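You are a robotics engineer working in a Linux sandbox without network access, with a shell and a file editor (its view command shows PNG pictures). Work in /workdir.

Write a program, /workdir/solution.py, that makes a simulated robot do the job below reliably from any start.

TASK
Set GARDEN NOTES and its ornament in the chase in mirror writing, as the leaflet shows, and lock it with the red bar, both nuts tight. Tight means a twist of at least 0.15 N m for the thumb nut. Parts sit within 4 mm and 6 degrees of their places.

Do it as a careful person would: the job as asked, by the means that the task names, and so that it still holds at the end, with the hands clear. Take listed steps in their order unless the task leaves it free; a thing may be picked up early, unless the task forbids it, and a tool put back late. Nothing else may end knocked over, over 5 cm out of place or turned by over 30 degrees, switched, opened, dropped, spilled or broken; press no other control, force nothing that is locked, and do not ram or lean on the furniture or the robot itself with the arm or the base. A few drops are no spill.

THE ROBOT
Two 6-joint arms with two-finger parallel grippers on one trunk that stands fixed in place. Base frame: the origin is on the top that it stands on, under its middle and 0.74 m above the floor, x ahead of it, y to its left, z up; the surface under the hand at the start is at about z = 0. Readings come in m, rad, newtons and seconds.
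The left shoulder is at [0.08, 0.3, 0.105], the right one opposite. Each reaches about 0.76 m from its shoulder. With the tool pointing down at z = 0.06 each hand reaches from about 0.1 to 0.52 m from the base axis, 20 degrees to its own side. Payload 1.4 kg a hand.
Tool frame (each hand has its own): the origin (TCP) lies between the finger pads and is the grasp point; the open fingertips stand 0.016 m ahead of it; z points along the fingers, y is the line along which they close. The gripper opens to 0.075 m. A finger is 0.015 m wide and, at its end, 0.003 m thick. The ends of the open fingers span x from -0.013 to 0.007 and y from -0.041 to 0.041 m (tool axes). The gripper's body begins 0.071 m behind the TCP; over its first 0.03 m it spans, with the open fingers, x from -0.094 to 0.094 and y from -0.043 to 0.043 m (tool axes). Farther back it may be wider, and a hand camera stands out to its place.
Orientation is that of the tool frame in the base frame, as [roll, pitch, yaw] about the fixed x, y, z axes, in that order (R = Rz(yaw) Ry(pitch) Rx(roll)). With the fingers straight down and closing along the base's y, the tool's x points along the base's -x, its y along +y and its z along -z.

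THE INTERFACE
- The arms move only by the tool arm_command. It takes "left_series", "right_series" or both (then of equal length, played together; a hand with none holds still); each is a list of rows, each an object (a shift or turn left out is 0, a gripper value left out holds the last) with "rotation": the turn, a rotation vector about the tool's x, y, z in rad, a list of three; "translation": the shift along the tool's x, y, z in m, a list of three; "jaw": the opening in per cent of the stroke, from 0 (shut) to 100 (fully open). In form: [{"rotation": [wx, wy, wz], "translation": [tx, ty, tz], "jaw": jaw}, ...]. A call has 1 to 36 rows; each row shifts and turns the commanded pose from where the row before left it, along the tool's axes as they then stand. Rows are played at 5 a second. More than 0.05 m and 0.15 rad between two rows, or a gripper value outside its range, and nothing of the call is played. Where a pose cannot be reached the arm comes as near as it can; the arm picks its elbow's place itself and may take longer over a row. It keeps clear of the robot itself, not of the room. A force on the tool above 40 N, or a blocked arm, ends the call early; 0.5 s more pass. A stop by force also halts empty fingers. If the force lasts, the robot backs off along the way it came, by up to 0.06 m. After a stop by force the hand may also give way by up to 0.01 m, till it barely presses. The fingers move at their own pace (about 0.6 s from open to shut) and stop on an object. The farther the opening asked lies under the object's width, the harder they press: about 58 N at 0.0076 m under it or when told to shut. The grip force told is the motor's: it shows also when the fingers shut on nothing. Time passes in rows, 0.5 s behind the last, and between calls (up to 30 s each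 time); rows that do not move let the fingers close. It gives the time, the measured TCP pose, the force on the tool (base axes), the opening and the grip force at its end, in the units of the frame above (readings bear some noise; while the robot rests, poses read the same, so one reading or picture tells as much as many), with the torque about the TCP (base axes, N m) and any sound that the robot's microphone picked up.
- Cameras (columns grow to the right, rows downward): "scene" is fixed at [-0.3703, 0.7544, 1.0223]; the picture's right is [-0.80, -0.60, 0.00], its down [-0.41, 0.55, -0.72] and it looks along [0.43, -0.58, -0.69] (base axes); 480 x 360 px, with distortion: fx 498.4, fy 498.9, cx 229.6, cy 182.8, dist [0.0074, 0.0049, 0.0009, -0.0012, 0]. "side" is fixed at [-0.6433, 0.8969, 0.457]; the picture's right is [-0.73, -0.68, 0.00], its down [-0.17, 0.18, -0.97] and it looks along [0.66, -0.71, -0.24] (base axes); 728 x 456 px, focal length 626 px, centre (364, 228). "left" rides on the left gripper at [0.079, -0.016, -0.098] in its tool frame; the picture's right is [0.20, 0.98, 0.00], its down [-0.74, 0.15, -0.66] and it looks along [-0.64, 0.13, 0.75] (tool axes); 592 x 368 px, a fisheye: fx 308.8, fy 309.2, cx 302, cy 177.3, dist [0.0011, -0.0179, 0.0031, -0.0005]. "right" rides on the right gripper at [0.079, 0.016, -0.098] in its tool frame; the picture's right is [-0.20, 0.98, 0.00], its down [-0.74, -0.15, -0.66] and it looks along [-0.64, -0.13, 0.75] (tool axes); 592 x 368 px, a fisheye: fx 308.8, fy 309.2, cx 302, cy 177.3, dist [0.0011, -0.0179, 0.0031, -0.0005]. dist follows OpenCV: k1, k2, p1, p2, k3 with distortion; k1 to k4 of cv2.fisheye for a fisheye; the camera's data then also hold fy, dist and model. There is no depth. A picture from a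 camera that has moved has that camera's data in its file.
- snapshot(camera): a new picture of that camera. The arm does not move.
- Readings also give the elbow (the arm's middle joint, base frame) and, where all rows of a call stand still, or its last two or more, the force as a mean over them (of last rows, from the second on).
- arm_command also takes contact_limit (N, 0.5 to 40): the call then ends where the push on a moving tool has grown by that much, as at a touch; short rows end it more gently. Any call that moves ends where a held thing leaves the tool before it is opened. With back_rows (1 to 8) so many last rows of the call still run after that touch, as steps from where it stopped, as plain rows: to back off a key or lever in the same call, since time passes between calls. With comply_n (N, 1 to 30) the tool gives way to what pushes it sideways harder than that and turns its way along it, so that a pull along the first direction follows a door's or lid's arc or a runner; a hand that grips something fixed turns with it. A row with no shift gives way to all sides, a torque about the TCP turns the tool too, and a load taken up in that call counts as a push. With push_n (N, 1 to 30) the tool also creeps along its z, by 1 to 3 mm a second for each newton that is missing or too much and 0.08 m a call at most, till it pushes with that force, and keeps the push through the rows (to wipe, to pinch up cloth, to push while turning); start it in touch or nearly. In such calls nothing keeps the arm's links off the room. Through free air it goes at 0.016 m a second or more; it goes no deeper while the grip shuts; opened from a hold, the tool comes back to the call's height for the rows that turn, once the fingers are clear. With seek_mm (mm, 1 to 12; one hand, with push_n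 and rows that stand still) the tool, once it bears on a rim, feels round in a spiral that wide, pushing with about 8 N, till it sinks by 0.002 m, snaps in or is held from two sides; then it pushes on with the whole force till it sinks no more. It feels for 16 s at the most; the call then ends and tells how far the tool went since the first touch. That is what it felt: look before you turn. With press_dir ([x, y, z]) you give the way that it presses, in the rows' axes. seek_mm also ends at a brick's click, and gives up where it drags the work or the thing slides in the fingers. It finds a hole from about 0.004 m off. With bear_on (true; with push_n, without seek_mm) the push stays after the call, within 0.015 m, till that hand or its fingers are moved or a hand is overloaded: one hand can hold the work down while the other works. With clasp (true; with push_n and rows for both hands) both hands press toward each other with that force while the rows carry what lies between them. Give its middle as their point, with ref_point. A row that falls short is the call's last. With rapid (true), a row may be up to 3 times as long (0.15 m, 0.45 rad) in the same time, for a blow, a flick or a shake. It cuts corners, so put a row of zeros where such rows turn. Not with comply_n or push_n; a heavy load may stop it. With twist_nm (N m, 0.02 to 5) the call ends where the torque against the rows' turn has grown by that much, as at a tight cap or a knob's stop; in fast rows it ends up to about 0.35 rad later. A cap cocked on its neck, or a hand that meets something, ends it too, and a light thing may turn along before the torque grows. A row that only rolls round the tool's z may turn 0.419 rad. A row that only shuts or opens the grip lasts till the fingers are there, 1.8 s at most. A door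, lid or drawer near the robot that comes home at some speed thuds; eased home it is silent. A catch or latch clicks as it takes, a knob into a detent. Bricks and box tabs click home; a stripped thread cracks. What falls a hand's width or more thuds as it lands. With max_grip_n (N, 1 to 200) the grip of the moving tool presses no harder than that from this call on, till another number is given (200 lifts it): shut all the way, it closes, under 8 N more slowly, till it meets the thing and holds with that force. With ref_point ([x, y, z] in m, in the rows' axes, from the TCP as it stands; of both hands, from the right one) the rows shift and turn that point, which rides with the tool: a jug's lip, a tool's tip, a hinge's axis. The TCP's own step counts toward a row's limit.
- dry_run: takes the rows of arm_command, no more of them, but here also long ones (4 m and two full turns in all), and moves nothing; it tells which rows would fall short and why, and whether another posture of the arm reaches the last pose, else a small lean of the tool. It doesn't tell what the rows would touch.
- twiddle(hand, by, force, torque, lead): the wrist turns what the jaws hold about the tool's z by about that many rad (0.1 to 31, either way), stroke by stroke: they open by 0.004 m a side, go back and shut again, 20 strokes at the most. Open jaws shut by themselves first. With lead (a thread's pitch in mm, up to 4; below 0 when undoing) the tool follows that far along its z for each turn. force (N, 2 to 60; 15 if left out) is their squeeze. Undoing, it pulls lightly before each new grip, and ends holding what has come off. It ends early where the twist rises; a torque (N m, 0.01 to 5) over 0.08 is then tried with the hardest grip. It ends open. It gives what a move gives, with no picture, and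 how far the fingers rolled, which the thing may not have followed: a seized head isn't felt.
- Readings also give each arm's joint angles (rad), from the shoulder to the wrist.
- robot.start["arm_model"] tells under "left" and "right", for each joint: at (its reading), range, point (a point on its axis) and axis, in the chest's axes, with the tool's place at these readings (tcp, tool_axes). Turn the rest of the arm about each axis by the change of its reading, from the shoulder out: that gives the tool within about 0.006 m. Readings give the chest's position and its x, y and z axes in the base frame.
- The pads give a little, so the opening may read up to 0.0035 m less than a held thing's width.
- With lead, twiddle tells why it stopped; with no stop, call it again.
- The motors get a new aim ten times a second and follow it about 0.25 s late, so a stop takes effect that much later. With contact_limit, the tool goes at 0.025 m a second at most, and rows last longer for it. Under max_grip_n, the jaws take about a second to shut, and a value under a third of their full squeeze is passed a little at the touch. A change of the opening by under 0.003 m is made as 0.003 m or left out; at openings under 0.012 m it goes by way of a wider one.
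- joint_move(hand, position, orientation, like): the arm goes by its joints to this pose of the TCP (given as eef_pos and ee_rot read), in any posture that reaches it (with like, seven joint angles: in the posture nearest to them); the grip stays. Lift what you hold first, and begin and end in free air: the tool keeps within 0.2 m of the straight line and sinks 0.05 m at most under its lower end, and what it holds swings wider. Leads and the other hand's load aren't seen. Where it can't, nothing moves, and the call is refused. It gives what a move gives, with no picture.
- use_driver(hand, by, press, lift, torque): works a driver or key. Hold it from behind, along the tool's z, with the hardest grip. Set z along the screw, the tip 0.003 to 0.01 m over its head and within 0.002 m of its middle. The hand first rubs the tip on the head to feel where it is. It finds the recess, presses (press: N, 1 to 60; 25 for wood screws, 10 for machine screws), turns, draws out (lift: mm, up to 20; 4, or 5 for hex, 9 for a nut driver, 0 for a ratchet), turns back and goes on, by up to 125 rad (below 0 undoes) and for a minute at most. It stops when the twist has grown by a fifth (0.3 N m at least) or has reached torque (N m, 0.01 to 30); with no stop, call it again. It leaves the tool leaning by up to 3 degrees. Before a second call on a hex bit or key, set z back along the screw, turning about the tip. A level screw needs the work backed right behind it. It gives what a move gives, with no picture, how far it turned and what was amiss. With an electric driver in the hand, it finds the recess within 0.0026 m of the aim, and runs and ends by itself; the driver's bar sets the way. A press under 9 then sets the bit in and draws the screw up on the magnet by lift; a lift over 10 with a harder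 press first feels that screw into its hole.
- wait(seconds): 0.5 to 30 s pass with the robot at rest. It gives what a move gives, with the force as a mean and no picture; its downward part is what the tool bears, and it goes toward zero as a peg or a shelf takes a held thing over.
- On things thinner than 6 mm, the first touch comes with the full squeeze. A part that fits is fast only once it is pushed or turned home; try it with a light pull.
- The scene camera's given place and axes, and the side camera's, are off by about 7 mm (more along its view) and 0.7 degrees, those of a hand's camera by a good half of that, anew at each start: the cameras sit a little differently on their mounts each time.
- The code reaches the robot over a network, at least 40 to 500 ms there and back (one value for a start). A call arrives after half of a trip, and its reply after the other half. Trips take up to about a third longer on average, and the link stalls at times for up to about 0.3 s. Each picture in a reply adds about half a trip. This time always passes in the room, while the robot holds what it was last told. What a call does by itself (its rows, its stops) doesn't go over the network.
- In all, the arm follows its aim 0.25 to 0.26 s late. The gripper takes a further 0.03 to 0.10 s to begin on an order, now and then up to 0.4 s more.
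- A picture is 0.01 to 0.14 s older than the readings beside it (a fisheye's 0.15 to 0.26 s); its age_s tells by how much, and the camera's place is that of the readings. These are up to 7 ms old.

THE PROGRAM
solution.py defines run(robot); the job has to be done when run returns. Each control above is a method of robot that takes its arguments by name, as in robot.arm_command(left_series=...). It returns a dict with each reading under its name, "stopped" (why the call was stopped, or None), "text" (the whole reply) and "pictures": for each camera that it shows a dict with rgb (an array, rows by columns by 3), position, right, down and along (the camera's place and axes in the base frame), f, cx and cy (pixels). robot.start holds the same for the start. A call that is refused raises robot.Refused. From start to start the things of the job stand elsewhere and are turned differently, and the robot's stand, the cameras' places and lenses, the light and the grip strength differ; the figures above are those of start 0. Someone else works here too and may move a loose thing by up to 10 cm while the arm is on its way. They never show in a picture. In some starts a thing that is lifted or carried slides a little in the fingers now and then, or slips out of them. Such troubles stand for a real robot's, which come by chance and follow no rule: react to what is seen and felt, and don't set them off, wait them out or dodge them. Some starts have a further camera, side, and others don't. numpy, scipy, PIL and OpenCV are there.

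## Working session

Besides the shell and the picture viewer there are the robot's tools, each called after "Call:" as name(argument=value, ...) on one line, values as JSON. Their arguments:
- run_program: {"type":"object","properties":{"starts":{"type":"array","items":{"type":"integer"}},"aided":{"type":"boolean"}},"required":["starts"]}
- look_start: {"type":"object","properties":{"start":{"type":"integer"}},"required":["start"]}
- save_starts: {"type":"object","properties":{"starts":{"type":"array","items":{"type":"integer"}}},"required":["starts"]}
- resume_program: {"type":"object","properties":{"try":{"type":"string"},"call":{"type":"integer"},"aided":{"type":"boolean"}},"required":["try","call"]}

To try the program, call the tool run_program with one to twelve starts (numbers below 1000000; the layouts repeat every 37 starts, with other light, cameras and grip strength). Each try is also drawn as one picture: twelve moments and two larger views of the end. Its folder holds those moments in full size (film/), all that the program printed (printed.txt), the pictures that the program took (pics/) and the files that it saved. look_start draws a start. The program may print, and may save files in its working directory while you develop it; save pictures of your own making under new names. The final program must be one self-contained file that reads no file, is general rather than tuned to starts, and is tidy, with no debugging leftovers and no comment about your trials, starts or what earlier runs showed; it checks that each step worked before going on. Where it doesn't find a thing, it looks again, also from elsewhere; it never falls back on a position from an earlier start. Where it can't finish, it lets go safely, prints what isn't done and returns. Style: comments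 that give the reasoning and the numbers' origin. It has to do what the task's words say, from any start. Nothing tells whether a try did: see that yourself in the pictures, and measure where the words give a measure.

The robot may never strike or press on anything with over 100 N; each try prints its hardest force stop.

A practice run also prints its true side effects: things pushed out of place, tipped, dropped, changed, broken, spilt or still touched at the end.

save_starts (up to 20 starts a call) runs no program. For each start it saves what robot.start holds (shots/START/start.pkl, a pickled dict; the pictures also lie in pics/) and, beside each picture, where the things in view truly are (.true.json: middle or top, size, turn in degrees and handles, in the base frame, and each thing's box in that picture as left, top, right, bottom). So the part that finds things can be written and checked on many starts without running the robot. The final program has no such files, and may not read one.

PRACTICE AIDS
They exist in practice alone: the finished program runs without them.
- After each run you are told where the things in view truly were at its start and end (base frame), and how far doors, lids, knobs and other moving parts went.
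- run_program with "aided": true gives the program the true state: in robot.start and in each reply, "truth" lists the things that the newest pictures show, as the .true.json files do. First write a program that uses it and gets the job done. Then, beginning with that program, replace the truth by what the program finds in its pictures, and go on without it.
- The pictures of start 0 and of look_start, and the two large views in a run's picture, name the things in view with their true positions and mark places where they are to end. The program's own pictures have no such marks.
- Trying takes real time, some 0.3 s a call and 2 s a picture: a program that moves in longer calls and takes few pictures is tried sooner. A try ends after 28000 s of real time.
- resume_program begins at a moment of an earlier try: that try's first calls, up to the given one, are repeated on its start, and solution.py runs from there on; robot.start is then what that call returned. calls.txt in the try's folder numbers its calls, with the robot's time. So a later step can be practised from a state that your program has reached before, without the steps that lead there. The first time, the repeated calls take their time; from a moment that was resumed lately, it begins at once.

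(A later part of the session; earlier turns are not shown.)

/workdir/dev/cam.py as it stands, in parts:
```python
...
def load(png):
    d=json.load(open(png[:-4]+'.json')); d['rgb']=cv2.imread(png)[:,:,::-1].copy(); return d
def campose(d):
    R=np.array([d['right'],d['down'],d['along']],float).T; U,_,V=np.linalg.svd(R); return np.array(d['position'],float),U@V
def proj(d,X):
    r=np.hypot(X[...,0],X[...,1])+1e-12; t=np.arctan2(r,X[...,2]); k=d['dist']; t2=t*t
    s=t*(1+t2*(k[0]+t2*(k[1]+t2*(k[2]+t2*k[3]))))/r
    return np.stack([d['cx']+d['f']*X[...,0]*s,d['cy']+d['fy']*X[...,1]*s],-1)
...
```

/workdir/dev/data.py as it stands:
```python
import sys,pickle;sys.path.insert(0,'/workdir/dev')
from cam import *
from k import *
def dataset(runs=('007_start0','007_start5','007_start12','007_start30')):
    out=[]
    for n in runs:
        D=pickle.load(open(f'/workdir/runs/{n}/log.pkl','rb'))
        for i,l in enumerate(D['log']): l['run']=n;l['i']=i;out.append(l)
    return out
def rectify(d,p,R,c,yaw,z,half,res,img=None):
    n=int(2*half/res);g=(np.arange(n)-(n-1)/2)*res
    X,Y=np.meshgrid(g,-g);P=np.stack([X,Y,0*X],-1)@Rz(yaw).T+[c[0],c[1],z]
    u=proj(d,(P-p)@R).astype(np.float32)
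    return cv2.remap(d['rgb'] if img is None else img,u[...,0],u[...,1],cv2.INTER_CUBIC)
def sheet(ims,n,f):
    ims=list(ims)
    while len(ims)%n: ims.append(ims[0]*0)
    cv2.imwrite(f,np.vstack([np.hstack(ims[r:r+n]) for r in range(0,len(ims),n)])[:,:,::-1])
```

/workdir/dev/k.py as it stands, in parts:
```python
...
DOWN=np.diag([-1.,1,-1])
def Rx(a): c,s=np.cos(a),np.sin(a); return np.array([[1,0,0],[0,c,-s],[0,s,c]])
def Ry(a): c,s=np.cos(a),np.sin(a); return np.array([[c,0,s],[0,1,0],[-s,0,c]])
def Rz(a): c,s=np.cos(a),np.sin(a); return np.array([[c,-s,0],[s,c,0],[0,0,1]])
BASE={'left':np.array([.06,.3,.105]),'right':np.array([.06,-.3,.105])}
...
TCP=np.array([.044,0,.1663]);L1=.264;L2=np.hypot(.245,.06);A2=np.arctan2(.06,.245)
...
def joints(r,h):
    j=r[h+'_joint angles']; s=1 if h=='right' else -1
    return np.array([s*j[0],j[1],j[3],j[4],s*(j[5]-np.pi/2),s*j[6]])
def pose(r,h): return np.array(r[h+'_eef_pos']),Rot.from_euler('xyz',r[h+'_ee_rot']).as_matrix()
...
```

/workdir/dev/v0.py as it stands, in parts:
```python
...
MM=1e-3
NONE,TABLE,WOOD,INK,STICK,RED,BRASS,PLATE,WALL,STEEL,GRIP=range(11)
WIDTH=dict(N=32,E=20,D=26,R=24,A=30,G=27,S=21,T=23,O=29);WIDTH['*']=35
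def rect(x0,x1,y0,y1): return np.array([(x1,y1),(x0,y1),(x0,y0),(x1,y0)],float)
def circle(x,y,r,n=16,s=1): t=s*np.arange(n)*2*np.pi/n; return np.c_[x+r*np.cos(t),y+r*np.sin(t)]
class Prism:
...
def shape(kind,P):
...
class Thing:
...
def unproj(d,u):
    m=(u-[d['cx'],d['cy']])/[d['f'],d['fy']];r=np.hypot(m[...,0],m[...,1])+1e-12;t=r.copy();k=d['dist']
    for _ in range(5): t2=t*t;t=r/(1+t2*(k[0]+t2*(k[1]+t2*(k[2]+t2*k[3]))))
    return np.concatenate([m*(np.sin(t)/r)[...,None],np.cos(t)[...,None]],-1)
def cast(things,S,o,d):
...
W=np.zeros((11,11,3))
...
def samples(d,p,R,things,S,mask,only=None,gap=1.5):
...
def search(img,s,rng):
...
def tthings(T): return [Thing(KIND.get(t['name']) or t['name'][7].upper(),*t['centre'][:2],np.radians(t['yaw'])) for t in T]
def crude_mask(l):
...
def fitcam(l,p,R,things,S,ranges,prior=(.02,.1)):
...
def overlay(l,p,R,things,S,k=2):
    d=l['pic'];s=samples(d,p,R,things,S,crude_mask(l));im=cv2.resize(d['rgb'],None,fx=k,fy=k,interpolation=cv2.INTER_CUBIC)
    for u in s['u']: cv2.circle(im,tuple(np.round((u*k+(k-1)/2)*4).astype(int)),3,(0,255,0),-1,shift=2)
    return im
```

View /tmp/m1.png

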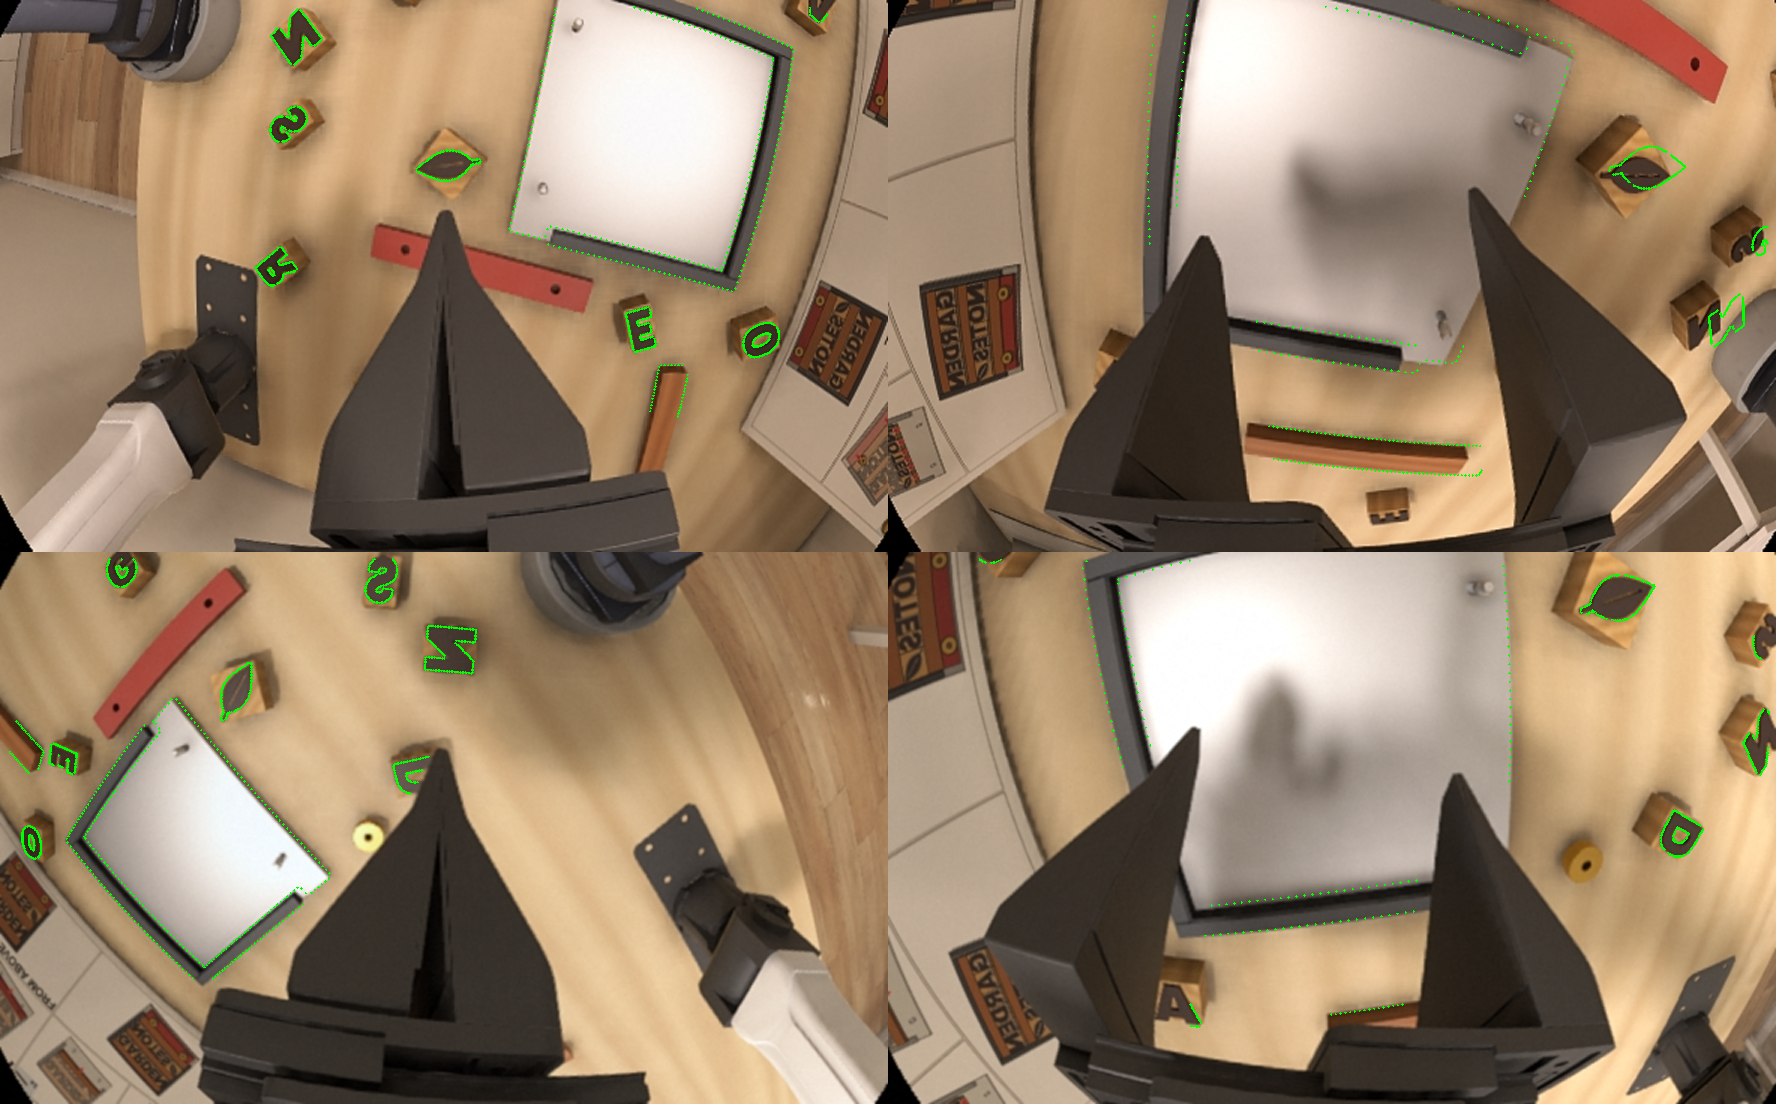

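```bash
cd /workdir/dev; cat > kfit.py <<'E'
from v0 import *
np.set_printoptions(precision=1,suppress=True,linewidth=200)
def chain(h,q):
    a,b,c,d,e,f=q;A=Rz(a);ax=[np.array([0,0,1.]),A[:,1],A[:,1],A[:,1]]
    p1=BASE[h];p2=p1+A@[.02,0,0];p3=p2+A@Ry(b)@[0,0,L1];p4=p3+A@Ry(b+c)@[-.06,0,.245];Y=A@Ry(b+c+d-np.pi);p5=p4-Y[:,2]*.074
    R=Y@Rx(-e)@Rz(-f)@DOWN;ax+=[-Y[:,0],R[:,2]]
    return np.array(ax),np.array([p1,p2,p3,p4,p5,p5]),p5+R@TCP,R
def grav(h,q):
    ax,pt,p,R=chain(h,q)
    M=[(1.47,(pt[1]+pt[2])/2,1),(.98,(pt[2]+pt[3])/2,2),(.47,(pt[3]+pt[4])/2,3),(.4,pt[4]+R[:,2]*.01,4),(.75,pt[4]+R@[.012,0,.075],5)]
    return np.array([sum(np.cross(c-pt[j],[0,0,-9.81*m])@ax[j] for m,c,k in M if k>=j) for j in range(6)])
def basis(l):
    h=l['h'];q=joints(l['r'],h);ax,pt,p,R=chain(h,q);J=np.vstack([np.cross(ax,p-pt).T,ax.T]);g=grav(h,q)
    B={'off':J,'sag':J*g,'scale':J*(q-[0,.3,1.5,1.2,0,0]),'lash':J*np.tanh(g/.05),'dir':J*l['dir'],'sin':J*np.sin(q),'cos':J*np.cos(q)}
    E=np.eye(3);Z=np.zeros((3,3))
    B['baset']=np.vstack([E,Z]);B['baser']=np.vstack([np.cross(E,p-BASE[h]).T,E])[:,:2]
    B['mountt']=np.vstack([R,Z]);B['mountr']=np.vstack([Z,R])
    B['len']=np.vstack([np.array([(pt[2]-pt[1])/L1,(pt[3]-pt[2])/L2]).T,np.zeros((3,2))])
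    return B,R
if __name__=='__main__':
  L,P=pickle.load(open(sys.argv[1],'rb'));last={}
  for l in L:
    k=(l['run'],l['h']);q=joints(l['r'],l['h']);l['dir']=np.sign(q-last.get(k,q));last[k]=q
  L=[l for l in L if l['q']>.6]
  SIG=dict(off=.04,sag=np.array([0,.01,.01,.03,.03,.03]),scale=.03,lash=.01,dir=.01,baset=.01,baser=.02,mountt=.003,mountr=.005,len=.005,sin=.03,cos=.03)
  for terms in (['off'],['off','sag'],['off','baset'],['off','baset','baser'],['off','scale'],['off','sag','baset','baser'],['off','sag','baset','baser','scale'],['off','sag','baset','baser','dir'],['off','sag','baset','baser','len'],['off','sag','baset','baser','sin','cos']):
    terms=terms+['mountt','mountr'];E=[];out=[]
    for key in last:
        ll=[l for l in L if (l['run'],l['h'])==key];A=[];y=[];Wt=np.r_[[1/.001]*3,[1/.005]*3]
        for l in ll:
            B,R=basis(l);A.append(np.hstack([B[t]*SIG[t] for t in terms])*Wt[:,None]);y.append(np.r_[R@l['e'][:3],R@l['e'][3:]]*Wt)
        def solve(ix):
            a=np.vstack([A[i] for i in ix]);return np.linalg.solve(a.T@a+np.eye(a.shape[1]),a.T@np.concatenate([y[i] for i in ix]))
        for i in range(len(ll)): E.append((y[i]-A[i]@solve([j for j in range(len(ll)) if j!=i]))/Wt)
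        x=solve(range(len(ll)));o=0;s=''
        for t in terms:
            n=B[t].shape[1];v=x[o:o+n]*SIG[t];o+=n;s+=f" {t}{v*(1000 if t in('baset','mountt','len') else 57.3)}"
        out.append(f'{key[0][9:]}{key[1][0]}'+s)
    E=np.array(E);print(terms[:-2],'LOO med',1.48*np.median(abs(E),0)*np.r_[[1000]*3,[57.3]*3])
    if terms[:-2]==['off','sag','baset','baser','scale']: print('\n'.join(out))
E
python3 kfit.py /tmp/boot.pkl
```

```text
['off'] LOO med [2.1 2.  1.9 0.4 0.5 0.2]
['off', 'sag'] LOO med [2.1 1.6 1.9 0.4 0.5 0.2]
['off', 'baset'] LOO med [1.1 1.1 1.7 0.4 0.4 0.2]
['off', 'baset', 'baser'] LOO med [1.  1.1 1.2 0.4 0.3 0.2]
['off', 'scale'] LOO med [2.  1.7 1.9 0.5 0.4 0.3]
['off', 'sag', 'baset', 'baser'] LOO med [1.1 1.1 1.3 0.3 0.3 0.2]
['off', 'sag', 'baset', 'baser', 'scale'] LOO med [1.  1.1 1.3 0.3 0.3 0.2]
0r off[-0.5  0.9  0.5  2.9 -1.7  2.6] sag[ 0.  -0.1  0.1  0.7  0.7 -0. ] baset[16.1 -3.6 -3.6] baser[-0.6 -0.4] scale[ 0.1  0.8 -0.2  0.   0.2 -0.1] mountt[-2.2  0.4  4.7] mountr[-0.1 -0.5  0. ]
0l off[-0.  -1.2 -0.6  0.2 -1.5 -1.5] sag[0.  0.2 0.2 0.8 1.3 0. ] baset[ 1.7 -2.9 -4.3] baser[-0.3 -0.9] scale[ 0.2 -0.8  0.3  0.1  0.4 -0.1] mountt[-2.7  5.5  1.6] mountr[ 0.2 -0.5 -0.1]
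5r off[-0.3 -0.3 -0.7 -2.7 -1.5 -2.5] sag[ 0.   0.  -0.1  0.3  0.4 -0. ] baset[-15.7   2.3  -3.3] baser[-0.6 -0.3] scale[-0.1  0.4  0.2 -0.6 -0.7  0.1] mountt[ 1.2  1.4 -2.5] mountr[-0.1 -0.2 -0. ]
5l off[-0.6 -1.2 -1.   3.2 -1.6 -0.5] sag[ 0.   0.2 -0.  -0.1  0.3 -0. ] baset[10.5 -1.9 -8.9] baser[ 0.4 -0.3] scale[-0.  -0.7  0.1 -0.6 -0.1 -0.1] mountt[ 7.9 -1.9 -9.2] mountr[ 0.  -0.4  0. ]
12r off[ 0.2 -1.4 -0.1  0.4  0.9 -2.5] sag[ 0.   0.2 -0.1  1.7  0.1  0.1] baset[-3.2  3.5 -5.4] baser[-0.2 -0.4] scale[ 0.  -0.7  0.3  0.4 -0.6 -0.1] mountt[-3.9  1.9 -3.6] mountr[ 0.3 -0.4 -0.1]
12l off[ 0.4 -0.2 -0.6  2.5  1.4 -0.5] sag[ 0.  -0.   0.1  0.3  0.8 -0. ] baset[ 8.6  2.6 -3.9] baser[0.6 0.3] scale[ 0.   0.5 -0.1 -0.2  0.7 -0.1] mountt[-0.1 -1.4  0.9] mountr[ 0.1 -0.4  0. ]
30r off[ 0.1 -0.2  1.4 -0.8 -0.5 -2.3] sag[ 0.   0.  -0.1  1.7  0.5  0. ] baset[ 0.   0.6 -0.3] baser[ 0.  -0.2] scale[-0.   0.9  0.3  0.6  0.   0. ] mountt[-4.2 -0.7  0. ] mountr[ 0.1 -0.2 -0. ]
30l off[-0.5 -0.2 -0.4 -0.5 -1.3 -0.5] sag[ 0.  -0.1  0.1  0.   0.4  0. ] baset[-3.1 -1.2 -7.1] baser[ 0.3 -0.2] scale[ 0.   0.8 -0.  -1.1  0.2  0. ] mountt[-4.9  1.9  1.7] mountr[-0.3 -0.3 -0. ]
['off', 'sag', 'baset', 'baser', 'dir'] LOO med [1.2 1.1 1.3 0.4 0.3 0.2]
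['off', 'sag', 'baset', 'baser', 'len'] LOO med [1.  1.  1.3 0.3 0.2 0.2]
['off', 'sag', 'baset', 'baser', 'sin', 'cos'] LOO med [1.  1.  1.4 0.3 0.3 0.2]
```

```bash
cd /workdir
cd dev; cat > reinit.py <<'E'
from kfit import *
SIG=dict(off=.04,sag=np.array([0,.005,.005,.02,.02,.02]),baset=.01,baser=.01,mountt=.004,mountr=.007)
def apply(l,v):
    p,R=campose(l['pic']);tp,tR=pose(l['r'],l['h']);dR=tR@Rot.from_rotvec(v[3:]).as_matrix()@tR.T
    return tp+tR@v[:3]+dR@(p-tp),dR@R
def err(l,p2,R2):
    p,R=campose(l['pic']);tp,tR=pose(l['r'],l['h']);dR=R2@R.T
    return np.r_[(p2-dR@(p-tp)-tp)@tR,Rot.from_matrix(tR.T@dR@tR).as_rotvec()]
def predict(good,l):
    Wt=np.r_[[1/.001]*3,[1/.005]*3]
    def A(l):
        l['dir']=np.zeros(6);B,R=basis(l);return np.hstack([B[t]*SIG[t] for t in SIG]),R
    a=np.vstack([A(g)[0]*Wt[:,None] for g in good]);y=np.concatenate([np.r_[A(g)[1]@g['e'][:3],A(g)[1]@g['e'][3:]]*Wt for g in good])
    x=np.linalg.solve(a.T@a+np.eye(a.shape[1]),a.T@y);a,R=A(l);v=a@x;return np.r_[v[:3]@R,v[3:]@R]
if __name__=='__main__':
    L,P=pickle.load(open('/tmp/boot.pkl','rb'))
    S={k:shape(k,P) for k in list(WIDTH)+['stick','chase','bar','nut']}
    for l in L:
        good=[g for g in L if g['q']>.64 and (g['run'],g['h'])==(l['run'],l['h']) and g is not l]
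        r=fitcam(l,*apply(l,predict(good,l)),tthings(l['truth']),S,[7,5,3,2],(.002,.006))
        l['p'],l['R'],n,l['q'],e=r;l['e']=err(l,*r[:2])
    print(np.histogram([l['q'] for l in L],np.arange(0,1.1,.1))[0])
    pickle.dump((L,P),open('/tmp/boot2.pkl','wb'))
    # colours
    yy,xx=np.mgrid[2:368:2,2:592:2];u=np.c_[xx.ravel(),yy.ravel()].astype(float)
    C={};import collections;C=collections.defaultdict(list)
    for l in L:
        t,m=cast(tthings(l['truth']),S,l['p'],unproj(l['pic'],u)@l['R'].T);X=l['p']+t[:,None]*(unproj(l['pic'],u)@l['R'].T)
        m[crude_mask(l)[yy,xx].ravel()>0]=GRIP;m[(m==TABLE)&~((X[:,0]>.12)&(X[:,0]<.5)&(abs(X[:,1])<.35))]=NONE
        M=m.reshape(yy.shape).astype(np.uint8);good=(cv2.erode(M,np.ones((3,3)))==cv2.dilate(M,np.ones((3,3)))).ravel()
        c=l['pic']['rgb'][yy,xx].reshape(-1,3).astype(float);tb=c[(m==TABLE)&good];ref=np.median(tb/tb[:,1:2],0)
        C['ref',l['run'],l['h']].append(np.r_[ref,np.median(tb[:,1])/100])
        for k in (TABLE,WOOD,INK,STICK,PLATE,WALL): C[k].append(c[(m==k)&good][::7 if k in(TABLE,PLATE) else 1]/ref/np.median(tb[:,1]))
    np.set_printoptions(precision=2)
    for k,v in C.items():
        if isinstance(k,tuple): print(k,np.percentile(v,[5,50,95],axis=0).T.ravel())
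        else:
            v=np.vstack(v)+.01;print(k,'G',np.percentile(v[:,1],[2,16,50,84,98]),'R/G',np.percentile(v[:,0]/v[:,1],[2,16,50,84,98]),'B/G',np.percentile(v[:,2]/v[:,1],[2,16,50,84,98]))
E
time python3 reinit.py
```

```text
[ 0  0  1  3  4 10 45 50 15  0]
('ref', '007_start0', 'right') [1.23 1.25 1.26  nan  nan  nan  nan  nan  nan 1.3  1.6  1.93]
1 G [nan nan nan nan nan] R/G [nan nan nan nan nan] B/G [nan nan nan nan nan]
2 G [nan nan nan nan nan] R/G [nan nan nan nan nan] B/G [nan nan nan nan nan]
3 G [nan nan nan nan nan] R/G [nan nan nan nan nan] B/G [nan nan nan nan nan]
4 G [nan nan nan nan nan] R/G [nan nan nan nan nan] B/G [nan nan nan nan nan]
7 G [nan nan nan nan nan] R/G [nan nan nan nan nan] B/G [nan nan nan nan nan]
8 G [nan nan nan nan nan] R/G [nan nan nan nan nan] B/G [nan nan nan nan nan]
('ref', '007_start0', 'left') [1.19 1.19 1.2   nan  nan  nan  nan  nan  nan 1.46 1.63 1.85]
('ref', '007_start5', 'right') [1.19 1.2  1.22  nan  nan  nan  nan  nan  nan 1.15 1.39 1.71]
('ref', '007_start5', 'left') [1.23 1.24 1.25  nan  nan  nan  nan  nan  nan 1.51 1.66 1.96]
('ref', '007_start12', 'right') [1.16 1.17 1.19 1.   1.   1.   0.69 0.71 0.73 1.21 1.38 1.57]
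('ref', '007_start12', 'left') [1.17 1.18 1.19 1.   1.   1.   0.68 0.69 0.7  1.4  1.56 1.82]
('ref', '007_start30', 'right') [1.22 1.23 1.25 1.   1.   1.   0.72 0.73 0.75 1.32 1.55 1.81]
('ref', '007_start30', 'left') [1.23 1.23 1.25  nan  nan  nan  nan  nan  nan 1.45 1.64 1.79]/workdir/dev/reinit.py:31: RuntimeWarning: divide by zero encountered in divide
  c=l['pic']['rgb'][yy,xx].reshape(-1,3).astype(float);tb=c[(m==TABLE)&good];ref=np.median(tb/tb[:,1:2],0)
/workdir/dev/reinit.py:31: RuntimeWarning: invalid value encountered in divide
  c=l['pic']['rgb'][yy,xx].reshape(-1,3).astype(float);tb=c[(m==TABLE)&good];ref=np.median(tb/tb[:,1:2],0)

real	0m16.998s
user	0m15.764s
sys	0m0.936s
```

```bash
cd /workdir/dev; sed -i 's/reshape(-1,3).astype(float);tb/reshape(-1,3).astype(float)+.5;tb/' reinit.py; python3 reinit.py | grep -v ref; python3 - <<'E'
from v0 import *
L=dataset()
# crops of nuts / bar / studs
import itertools
ims=[]
for l in L:
    im=l['pic']['rgb'].astype(np.float32)+5;b=cv2.GaussianBlur(im,(0,0),1)
    m=((b[...,2]/b[...,1]<.42)&(b[...,0]/b[...,1]<1.42)&(b[...,1]>50)).astype(np.uint8)
    n,lab,st,ce=cv2.connectedComponentsWithStats(m)
    for j in range(1,n):
        if st[j,4]>450 and st[j,4]>.55*st[j,2]*st[j,3]:
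            c=cv2.getRectSubPix(l['pic']['rgb'],(70,70),tuple(ce[j]));ims.append(cv2.rotate(cv2.resize(c,(210,210),interpolation=cv2.INTER_CUBIC),cv2.ROTATE_180))
L2,P=pickle.load(open('/tmp/boot2.pkl','rb'));ims=ims[:16];st=[]
for l in L2:
    c=tthings(l['truth'])[0]
    for sx in (-1,1):
        X=c.p+c.R@[sx*.06,-.072,.015];u=proj(l['pic'],(X-l['p'])@l['R']);D=np.linalg.norm(X-l['p'])
        if 30<u[0]<560 and 30<u[1]<340 and not crude_mask(l)[int(u[1]),int(u[0])] and l['q']>.5:
            st.append((D,cv2.rotate(cv2.resize(cv2.getRectSubPix(l['pic']['rgb'],(52,52),tuple(u)),(210,210),interpolation=cv2.INTER_CUBIC),cv2.ROTATE_180)))
st.sort(key=lambda x:x[0]);sheet(ims+[s[1] for s in st[:16]],8,'/tmp/m1.png')
E
```

```text
[ 0  0  1  3  4 10 45 50 15  0]
1 G [0.48 0.84 1.01 1.14 1.28] R/G [0.97 0.98 1.   1.02 1.65] B/G [0.92 0.97 1.   1.03 1.08]
2 G [0.29 0.39 0.51 0.7  0.94] R/G [1.08 1.14 1.2  1.25 1.3 ] B/G [0.62 0.68 0.74 0.81 0.9 ]
3 G [0.2  0.27 0.36 0.45 0.66] R/G [0.94 0.99 1.04 1.09 1.18] B/G [0.89 1.08 1.15 1.21 1.28]
4 G [0.26 0.37 0.61 0.73 0.83] R/G [1.19 1.26 1.32 1.39 1.48] B/G [0.62 0.73 0.83 0.9  0.97]
7 G [0.63 0.81 1.05 1.39 1.63] R/G [0.82 0.87 0.89 0.92 0.95] B/G [1.15 1.21 1.27 1.31 1.36]
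8 G [0.12 0.23 0.45 0.57 0.7 ] R/G [0.85 0.87 0.88 0.93 1.02] B/G [1.02 1.19 1.28 1.32 1.36]
```

View /tmp/m1.png

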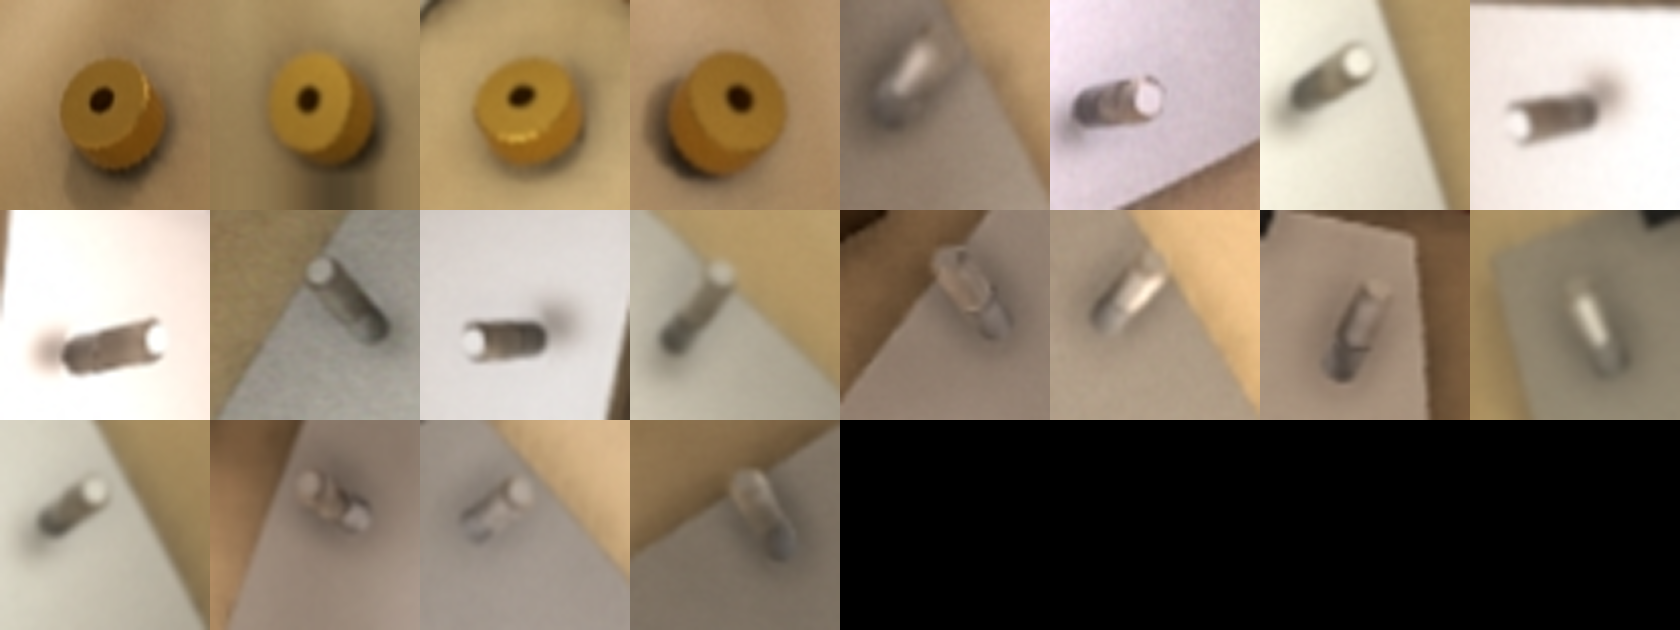

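```bash
cd /workdir
cd dev; cat > geo.py <<'E'
from reinit import *
import v0, scipy.sparse as sp, scipy.sparse.linalg as spl, copy
np.set_printoptions(precision=2,suppress=True,linewidth=200)
W[:]=0
Y=np.array([1,0,-.7])*3;Lv=np.ones(3)/3*1.5
for o in (TABLE,WOOD,STICK): W[INK,o]=-Y;W[PLATE,o]=-Y;W[WALL,o]=-Y
W[WALL,PLATE]=-Lv;W[STICK,TABLE]=[3.3,-3.7,0];W[RED,TABLE]=[1,-1.8,.3];W[BRASS,TABLE]=[.5,.8,-1.8];W[RED,INK]=[2,-1.8,0];W[BRASS,INK]=Y*.5
W[RED,PLATE]=W[RED,TABLE];W[STICK,PLATE]=Y
_shape=v0.shape
def shape(kind,P):
    if kind=='bar': return [Prism([rect(-P['bl'],P['bl'],-P['bw'],P['bw'])],0,P['bh'],RED,3)]+[Prism([circle(s*P['hx'],P['hy'],P['hr'],12)],P['bh'],P['bh']+.01,INK,1.5) for s in (-1,1)]
    if kind=='nut': return [Prism([circle(0,0,P['nr'],24)],0,P['nh'],BRASS,3),Prism([circle(0,0,P['nhr'],12)],P['nh'],P['nh']+.01,INK,1.5)]
    return _shape(kind,P)
W[INK,RED]=[-2,1,0];W[INK,BRASS]=-Y*.5;W[RED,INK]=0;W[BRASS,INK]=0
def shapes(P): return {k:shape(k,P) for k in list(WIDTH)+['stick','chase','bar','nut']}
def balance(l):
    im=l['pic']['rgb'].astype(np.float32);c=im[::4,::4].reshape(-1,3)+1;r=c/c[:,1:2];ref=np.array([1.21,1,.72])
    for t in (.1,.05,.04): k=(abs(r-ref).max(1)<t)&(c[:,1]>60);ref=np.median(r[k],0)
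    return (im/ref).astype(np.float32)
def extra(ll):
    out=[];g=np.arange(-.55,.55,.001);X,Y_=np.meshgrid(np.arange(.05,.52,.001),g,indexing='ij');acc=np.zeros(X.shape+(2,));n=np.zeros(X.shape)
    for l in ll:
        im=cv2.GaussianBlur(balance(l),(0,0),1)+3;f=np.dstack([im[...,0]/im[...,1]>1.65,(im[...,2]/im[...,1]<.62)&(im[...,0]/im[...,1]<1.2),im[...,0]>-1]).astype(np.float32)*(crude_mask(l)==0)[...,None]
        u=proj(l['pic'],(np.dstack([X,Y_,X*0+.006])-l['p'])@l['R']).astype(np.float32);v=cv2.remap(f,u[...,0],u[...,1],cv2.INTER_LINEAR)
        acc+=v[...,:2];n+=v[...,2]
    for c,kind in enumerate(('bar','nut')):
        m=((acc[...,c]/(n+.5))>.45).astype(np.uint8);N,lab,st,ce=cv2.connectedComponentsWithStats(m)
        for j in range(1,N):
            if (kind=='bar' and 3000<st[j,4]<5500) or (kind=='nut' and 250<st[j,4]<700 and abs(st[j,2]-st[j,3])<6):
                pts=np.c_[X[lab==j],Y_[lab==j]];w,v=np.linalg.eigh(np.cov(pts.T));out.append(Thing(kind,*pts.mean(0),np.arctan2(v[1,1],v[0,1])))
    return out
def run_ba(L,P,worlds,iters,glyph=True):
  for it in range(iters):
    S=shapes(P);idx={};prior=[]
    def var(k,sig,val=0):
        if k not in idx: idx[k]=len(idx);prior.append((sig,val))
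        return idx[k]
    names=[k for k in P if k not in('G','bias')];dS={}
    for k in names: Q=dict(P);Q[k]=P[k]+.01;dS[k]={kk:shape(kk,Q) for kk in ('stick','chase','bar','nut')} if k not in('body','top') else None
    rows=[];cols=[];vals=[];rhs=[];n0=0;stat=[]
    def add(k,c,v): rows.append(n0+k);cols.append(np.full(len(k),c) if np.isscalar(c) else c);vals.append(v)
    for li,l in enumerate(L):
        if l['q']<.4: continue
        th=worlds[l['run']];d=l['pic'];p,R=l['p'],l['R'];s=samples(d,p,R,th,S,crude_mask(l),gap=1.8)
        if 'img' not in l: l['img']=cv2.GaussianBlur(balance(l),(0,0),.6).astype(np.float16)
        off,g=search(l['img'].astype(np.float32),s,3 if it<2 else 2)
        G=np.stack([((proj(d,(s['Xw']+e*1e-5-p)@R)-s['u'])*s['n']).sum(1)/1e-5 for e in np.eye(3)],1)
        key=s['mi']*11+s['mo'];off=off-np.array([P['bias'].get(k,0) for k in key])
        rad=np.hypot(*(s['u']-[302,177]).T)
        w=np.clip(g/.12,0,1)/np.sqrt(1+(off/(1 if it<3 else .5))**2)/.5*(rad<285);A=np.arange(len(w));Gw=G*w[:,None]
        stat.append(np.c_[key,off,g]);l['fit']=np.mean((abs(off)<.8)&(g>.06))
        for a in range(3): add(A,var((li,a),.003),-Gw[:,a]*1)
        M=np.cross(s['Xw']-p,Gw)
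        for a in range(3): add(A,var((li,3+a),.01),-M[:,a])
        for kk in np.unique(key): k=np.nonzero(key==kk)[0];add(k,var(('bias',kk),.1,-P['bias'].get(kk,0)),w[k])
        for i,t in enumerate(th):
            k=np.nonzero(s['id'][:,0]==i)[0]
            if not len(k): continue
            kn=hasattr(t,'t0');e=np.r_[t.t0[:2]-t.p[:2],np.angle(np.exp(1j*(t.t0[2]-np.arctan2(t.R[1,0],t.R[0,0]))))] if kn else np.zeros(3)
            for a in range(2): add(k,var((l['run'],i,a),.0003 if kn else .01,e[a]),Gw[k,a])
            add(k,var((l['run'],i,2),.005 if kn else .1,e[2]),np.cross(s['Xw'][k]-t.p,Gw[k])[:,2])
            gl=Gw[k]@t.R;pj,sj,low=s['id'][k,1:].T
            if t.kind in WIDTH:
                add(k,var('body',1.),gl[:,2]*MM*low);add(k,var('top',.3,23.2-P['top']),gl[:,2]*MM*(1-low))
                if glyph:
                    pr=S[t.kind][0];seg=pr.seg[sj];fr=pr.frac[sj];nxt=np.concatenate([np.roll(np.arange(len(lp)),-1)+o for lp,o in zip(P['G'][t.kind],np.cumsum([0]+[len(x) for x in P['G'][t.kind]]))])
                    for a in range(2):
                        for vv,ww in ((seg,1-fr),(nxt[seg],fr)): add(k,np.array([var((t.kind,'v',v,a),.1) for v in vv]),gl[:,a]*MM*ww)
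            else:
                for nm in names:
                    if dS[nm] is None: continue
                    dX=np.zeros((len(k),3))
                    for j in np.unique(pj):
                        a,b=S[t.kind][j],dS[nm][t.kind][j];m=pj==j
                        if len(a.xy)==len(b.xy): dX[m]=np.c_[(b.xy-a.xy)[sj[m]],(b.z-a.z)[1-low[m]]]/.01
                    if abs(dX).max()>1e-9: add(k,var(nm,1.),(gl*dX).sum(1))
        rhs.append(off*w);n0+=len(w)
    J=sp.csr_matrix((np.concatenate(vals),(np.concatenate(rows),np.concatenate(cols))),shape=(n0,len(idx)));pr=np.array(prior)
    H=(J.T@J).toarray()+np.diag(1/pr[:,0]**2);x=np.linalg.solve(H,J.T@np.concatenate(rhs)+pr[:,1]/pr[:,0]**2)
    get=lambda k:x[idx[k]] if k in idx else 0.
    for li,l in enumerate(L):
        v=np.array([get((li,a)) for a in range(6)]);l['p']=l['p']+v[:3];l['R']=Rot.from_rotvec(v[3:]).as_matrix()@l['R'];l['e']=err(l,l['p'],l['R'])
    for rn,th in worlds.items():
        for i,t in enumerate(th): t.p[:2]+=[get((rn,i,0)),get((rn,i,1))];t.R=Rz(get((rn,i,2)))@t.R
    for nm in names: P[nm]+=get(nm)
    for k in idx:
        if k[0]=='bias': P['bias'][k[1]]=P['bias'].get(k[1],0)+get(k)
    for k,loops in P['G'].items():
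        o=0
        for lp in loops: lp+=np.array([[get((k,'v',o+v,a)) for a in range(2)] for v in range(len(lp))]);o+=len(lp)
    st=np.vstack(stat);print(it,n0,'med',np.median(abs(st[st[:,2]>.06,1])).round(3),flush=True)
  print({k:round(float(P[k]),2) for k in names});print({(int(k)//11,int(k)%11):round(float(v),2) for k,v in P['bias'].items()})
  for k in np.unique(st[:,0]): m=st[:,0]==k;print((int(k)//11,int(k)%11),m.sum(),'g',np.percentile(st[m,2],[10,50,90]),'mad %.2f'%np.median(abs(st[m,1])))
def glyphsheet(P):
    ims=[]
    for k,loops in P['G'].items():
        im=np.full((380,380,3),255,np.uint8);w=WIDTH[k]*5;cv2.rectangle(im,(190-w,20),(190+w,360),(200,150,50))
        for lp in loops:
            q=np.round((lp*[10,-10]+190)*8).astype(np.int32);cv2.polylines(im,[q],True,(0,0,0),1,cv2.LINE_AA,3)
            for v in q: cv2.circle(im,tuple(v),16,(255,0,0),-1,shift=3)
        ims.append(im)
    sheet(ims,5,'/tmp/m1.png')
def mkworld(ll):
    th=tthings(ll[0]['truth'])
    for t in th: t.t0=np.r_[t.p[:2],np.arctan2(t.R[1,0],t.R[0,0])]
    return th+extra([l for l in ll if l['q']>.6])
if __name__=='__main__':
    L,P=pickle.load(open('/tmp/boot2.pkl','rb'));P.update(nr=11,nh=12,nhr=2.6,hx=56,hy=0,hr=3.4,bias={})
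    worlds={rn:mkworld([l for l in L if l['run']==rn]) for rn in sorted({l['run'] for l in L})}
    for rn,th in worlds.items(): print(rn,[(t.kind,t.p[:2].round(3)) for t in th[16:]])
    run_ba(L,P,worlds,3,False);run_ba(L,P,worlds,8)
    for l in L: l.pop('img',0);l['q']=l.get('fit',0)
    pickle.dump((L,P),open('/tmp/boot3.pkl','wb'));pickle.dump(worlds,open('/tmp/worlds.pkl','wb'));glyphsheet(P)
E
export OMP_NUM_THREADS=2; time python3 geo.py | tail -22; python3 kfit.py /tmp/boot3.pkl | grep LOO
```

```text
2 88449 med 0.202
3 88550 med 0.201
4 88726 med 0.197
5 88900 med 0.197
6 88768 med 0.195
7 88853 med 0.194
{'body': 20.45, 'top': 23.36, 'sl': 80.19, 'sw': 10.53, 'sh': 12.11, 'bl': 80.07, 'bw': 12.14, 'bh': 9.39, 'nr': 11.26, 'nh': 11.47, 'X': 90.96, 'Y': 85.19, 'head': 75.08, 'end': -56.05, 'floor': 7.0, 'wall': 16.6, 'in': 80.87, 'nhr': 2.66, 'hx': 54.96, 'hy': -0.06, 'hr': 3.37}
{(3, 1): -0.48, (3, 2): -0.4, (3, 5): -0.08, (3, 6): -0.08, (4, 1): -0.1, (5, 1): -0.25, (6, 1): -0.34, (7, 1): -0.31, (8, 1): 0.05, (8, 7): -0.31, (3, 4): 0.01, (7, 2): 0.0, (8, 2): 0.28, (5, 7): 0.0}
(3, 1) 17035 g [0.   0.   0.24] mad 0.28
(3, 2) 36109 g [0.   0.27 0.42] mad 0.25
(3, 4) 123 g [0.   0.24 0.42] mad 0.27
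(3, 5) 910 g [0.   0.53 0.74] mad 0.17
(3, 6) 816 g [0.   0.26 0.44] mad 0.30
(4, 1) 10952 g [0.   0.26 0.36] mad 0.15
(5, 1) 4703 g [0.   0.21 0.27] mad 0.15
(5, 7) 9 g [0.17 0.27 0.28] mad 0.22
(6, 1) 1687 g [0.   0.17 0.33] mad 0.39
(7, 1) 4125 g [0.   0.   0.22] mad 0.31
(7, 2) 1 g [0. 0. 0.] mad 0.74
(8, 1) 5394 g [0.   0.24 0.3 ] mad 0.21
(8, 2) 66 g [0.   0.41 0.48] mad 0.23
(8, 7) 6923 g [0.   0.49 0.73] mad 0.14
real	0m34.869s
user	0m33.319s
sys	0m1.640s
Traceback (most recent call last):
  File "/workdir/dev/kfit.py", line 34, in <module>
    for i in range(len(ll)): E.append((y[i]-A[i]@solve([j for j in range(len(ll)) if j!=i]))/Wt)
                                                 ~~~~~^^^^^^^^^^^^^^^^^^^^^^^^^^^^^^^^^^^^^
  File "/workdir/dev/kfit.py", line 33, in solve
    a=np.vstack([A[i] for i in ix]);return np.linalg.solve(a.T@a+np.eye(a.shape[1]),a.T@np.concatenate([y[i] for i in ix]))
ValueError: need at least one array to concatenate
```

View /tmp/m1.png

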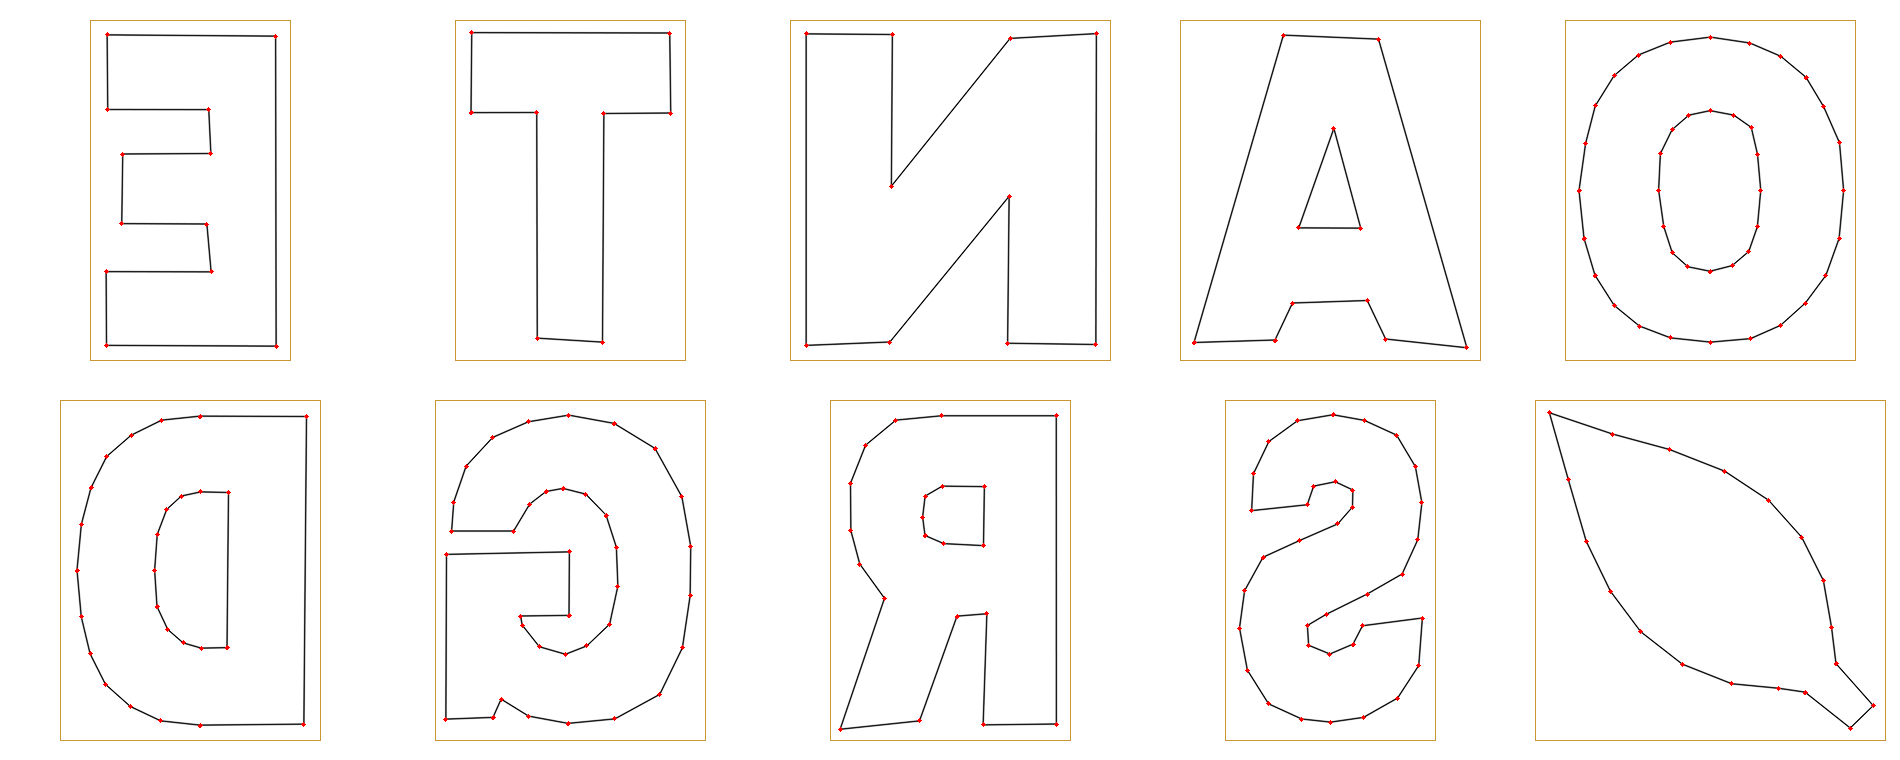

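```bash
cd /workdir/dev; cat > prof.py <<'E'
from geo import *
L,P=pickle.load(open('/tmp/boot3.pkl','rb'));worlds=pickle.load(open('/tmp/worlds.pkl','rb'));S=shapes(P)
print(np.histogram([l['q'] for l in L],np.arange(0,1.1,.1))[0])
import collections;C=collections.defaultdict(list);o=np.arange(-5,5.1,1)
for l in L:
    if l['q']<.3: continue
    s=samples(l['pic'],l['p'],l['R'],worlds[l['run']],S,crude_mask(l),gap=4.5);img=balance(l)
    g=(s['u'][:,None]+s['n'][:,None]*o[None,:,None]).astype(np.float32);v=cv2.remap(img,g[...,0],g[...,1],cv2.INTER_LINEAR)
    for k in set(zip(s['mi'],s['mo'],s['id'][:,3])):
        m=(s['mi']==k[0])&(s['mo']==k[1])&(s['id'][:,3]==k[2]);C[tuple(map(int,k))].append(v[m])
np.set_printoptions(precision=0)
for k in sorted(C):
    v=np.vstack(C[k])
    if len(v)>600 and k[:2] in((3,2),(7,1),(8,7),(5,1)): v=v.mean(0);print(k,'G',v[:,1],'R-G',v[:,0]-v[:,1],'B-G',v[:,2]-v[:,1])
l=L[24];a=overlay(l,l['p'],l['R'],worlds[l['run']],S,3);l=L[9];b=overlay(l,l['p'],l['R'],worlds[l['run']],S,3)
sheet([a[:700],b[:700]],1,'/tmp/m1.png')
E
python3 prof.py
```

```text
[ 4  0  0  1  9 61 48  5  0  0]
(3, 2, 0) G [ 59.  59.  58.  59.  69.  94. 111. 114. 114. 114. 113.] R-G [ 3.  2.  3.  5.  7.  9. 11. 13. 13. 13. 12.] B-G [  7.   8.   8.   4.  -2.  -6. -11. -16. -18. -17. -15.]
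(3, 2, 1) G [ 62.  59.  56.  50.  53.  79. 100. 100.  95.  93.  92.] R-G [ 3.  3.  3.  6.  9. 10. 11. 14. 16. 16. 15.] B-G [  6.   7.   5.   0.  -7. -10. -12. -17. -20. -20. -20.]
(5, 1, 0) G [ 77.  77.  77.  79.  90. 115. 136. 142. 145. 148. 151.] R-G [65. 65. 64. 59. 47. 27. 11.  4.  1.  1.  1.] B-G [10. 10.  9.  7.  4.  4.  3.  1. -0. -0. -0.]
(5, 1, 1) G [ 55.  52.  49.  47.  55.  79.  99. 107. 112. 118. 124.] R-G [47. 43. 38. 33. 24. 14.  6.  4.  3.  3.  2.] B-G [ 3.  2. -0. -3. -4. -1.  1.  0. -0. -1. -1.]
(7, 1, 0) G [151. 151. 151. 150. 142. 130. 127. 129. 131. 133. 135.] R-G [-15. -15. -15. -14. -10.  -5.  -1.   0.   1.   1.   1.] B-G [38. 38. 37. 34. 26. 14.  5.  1. -0. -1. -1.]
(7, 1, 1) G [140. 135. 125. 109.  93.  86.  90. 100. 111. 121. 128.] R-G [-11.  -9.  -6.  -2.   1.   2.   2.   2.   1.   1.   1.] B-G [27. 22. 16.  9.  3. -0. -1. -1. -0. -0. -0.]
(8, 7, 0) G [ 81.  82.  81.  82.  99. 137. 157. 159. 159. 160. 161.] R-G [-10. -10. -10.  -9. -11. -16. -19. -19. -18. -18. -18.] B-G [24. 25. 24. 24. 29. 40. 46. 46. 45. 45. 45.]
(8, 7, 1) G [ 51.  45.  39.  36.  53.  97. 127. 134. 136. 138. 141.] R-G [ -6.  -5.  -4.  -2.  -4. -10. -14. -14. -14. -14. -14.] B-G [14. 12.  9.  7. 12. 26. 34. 35. 35. 36. 37.]
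```

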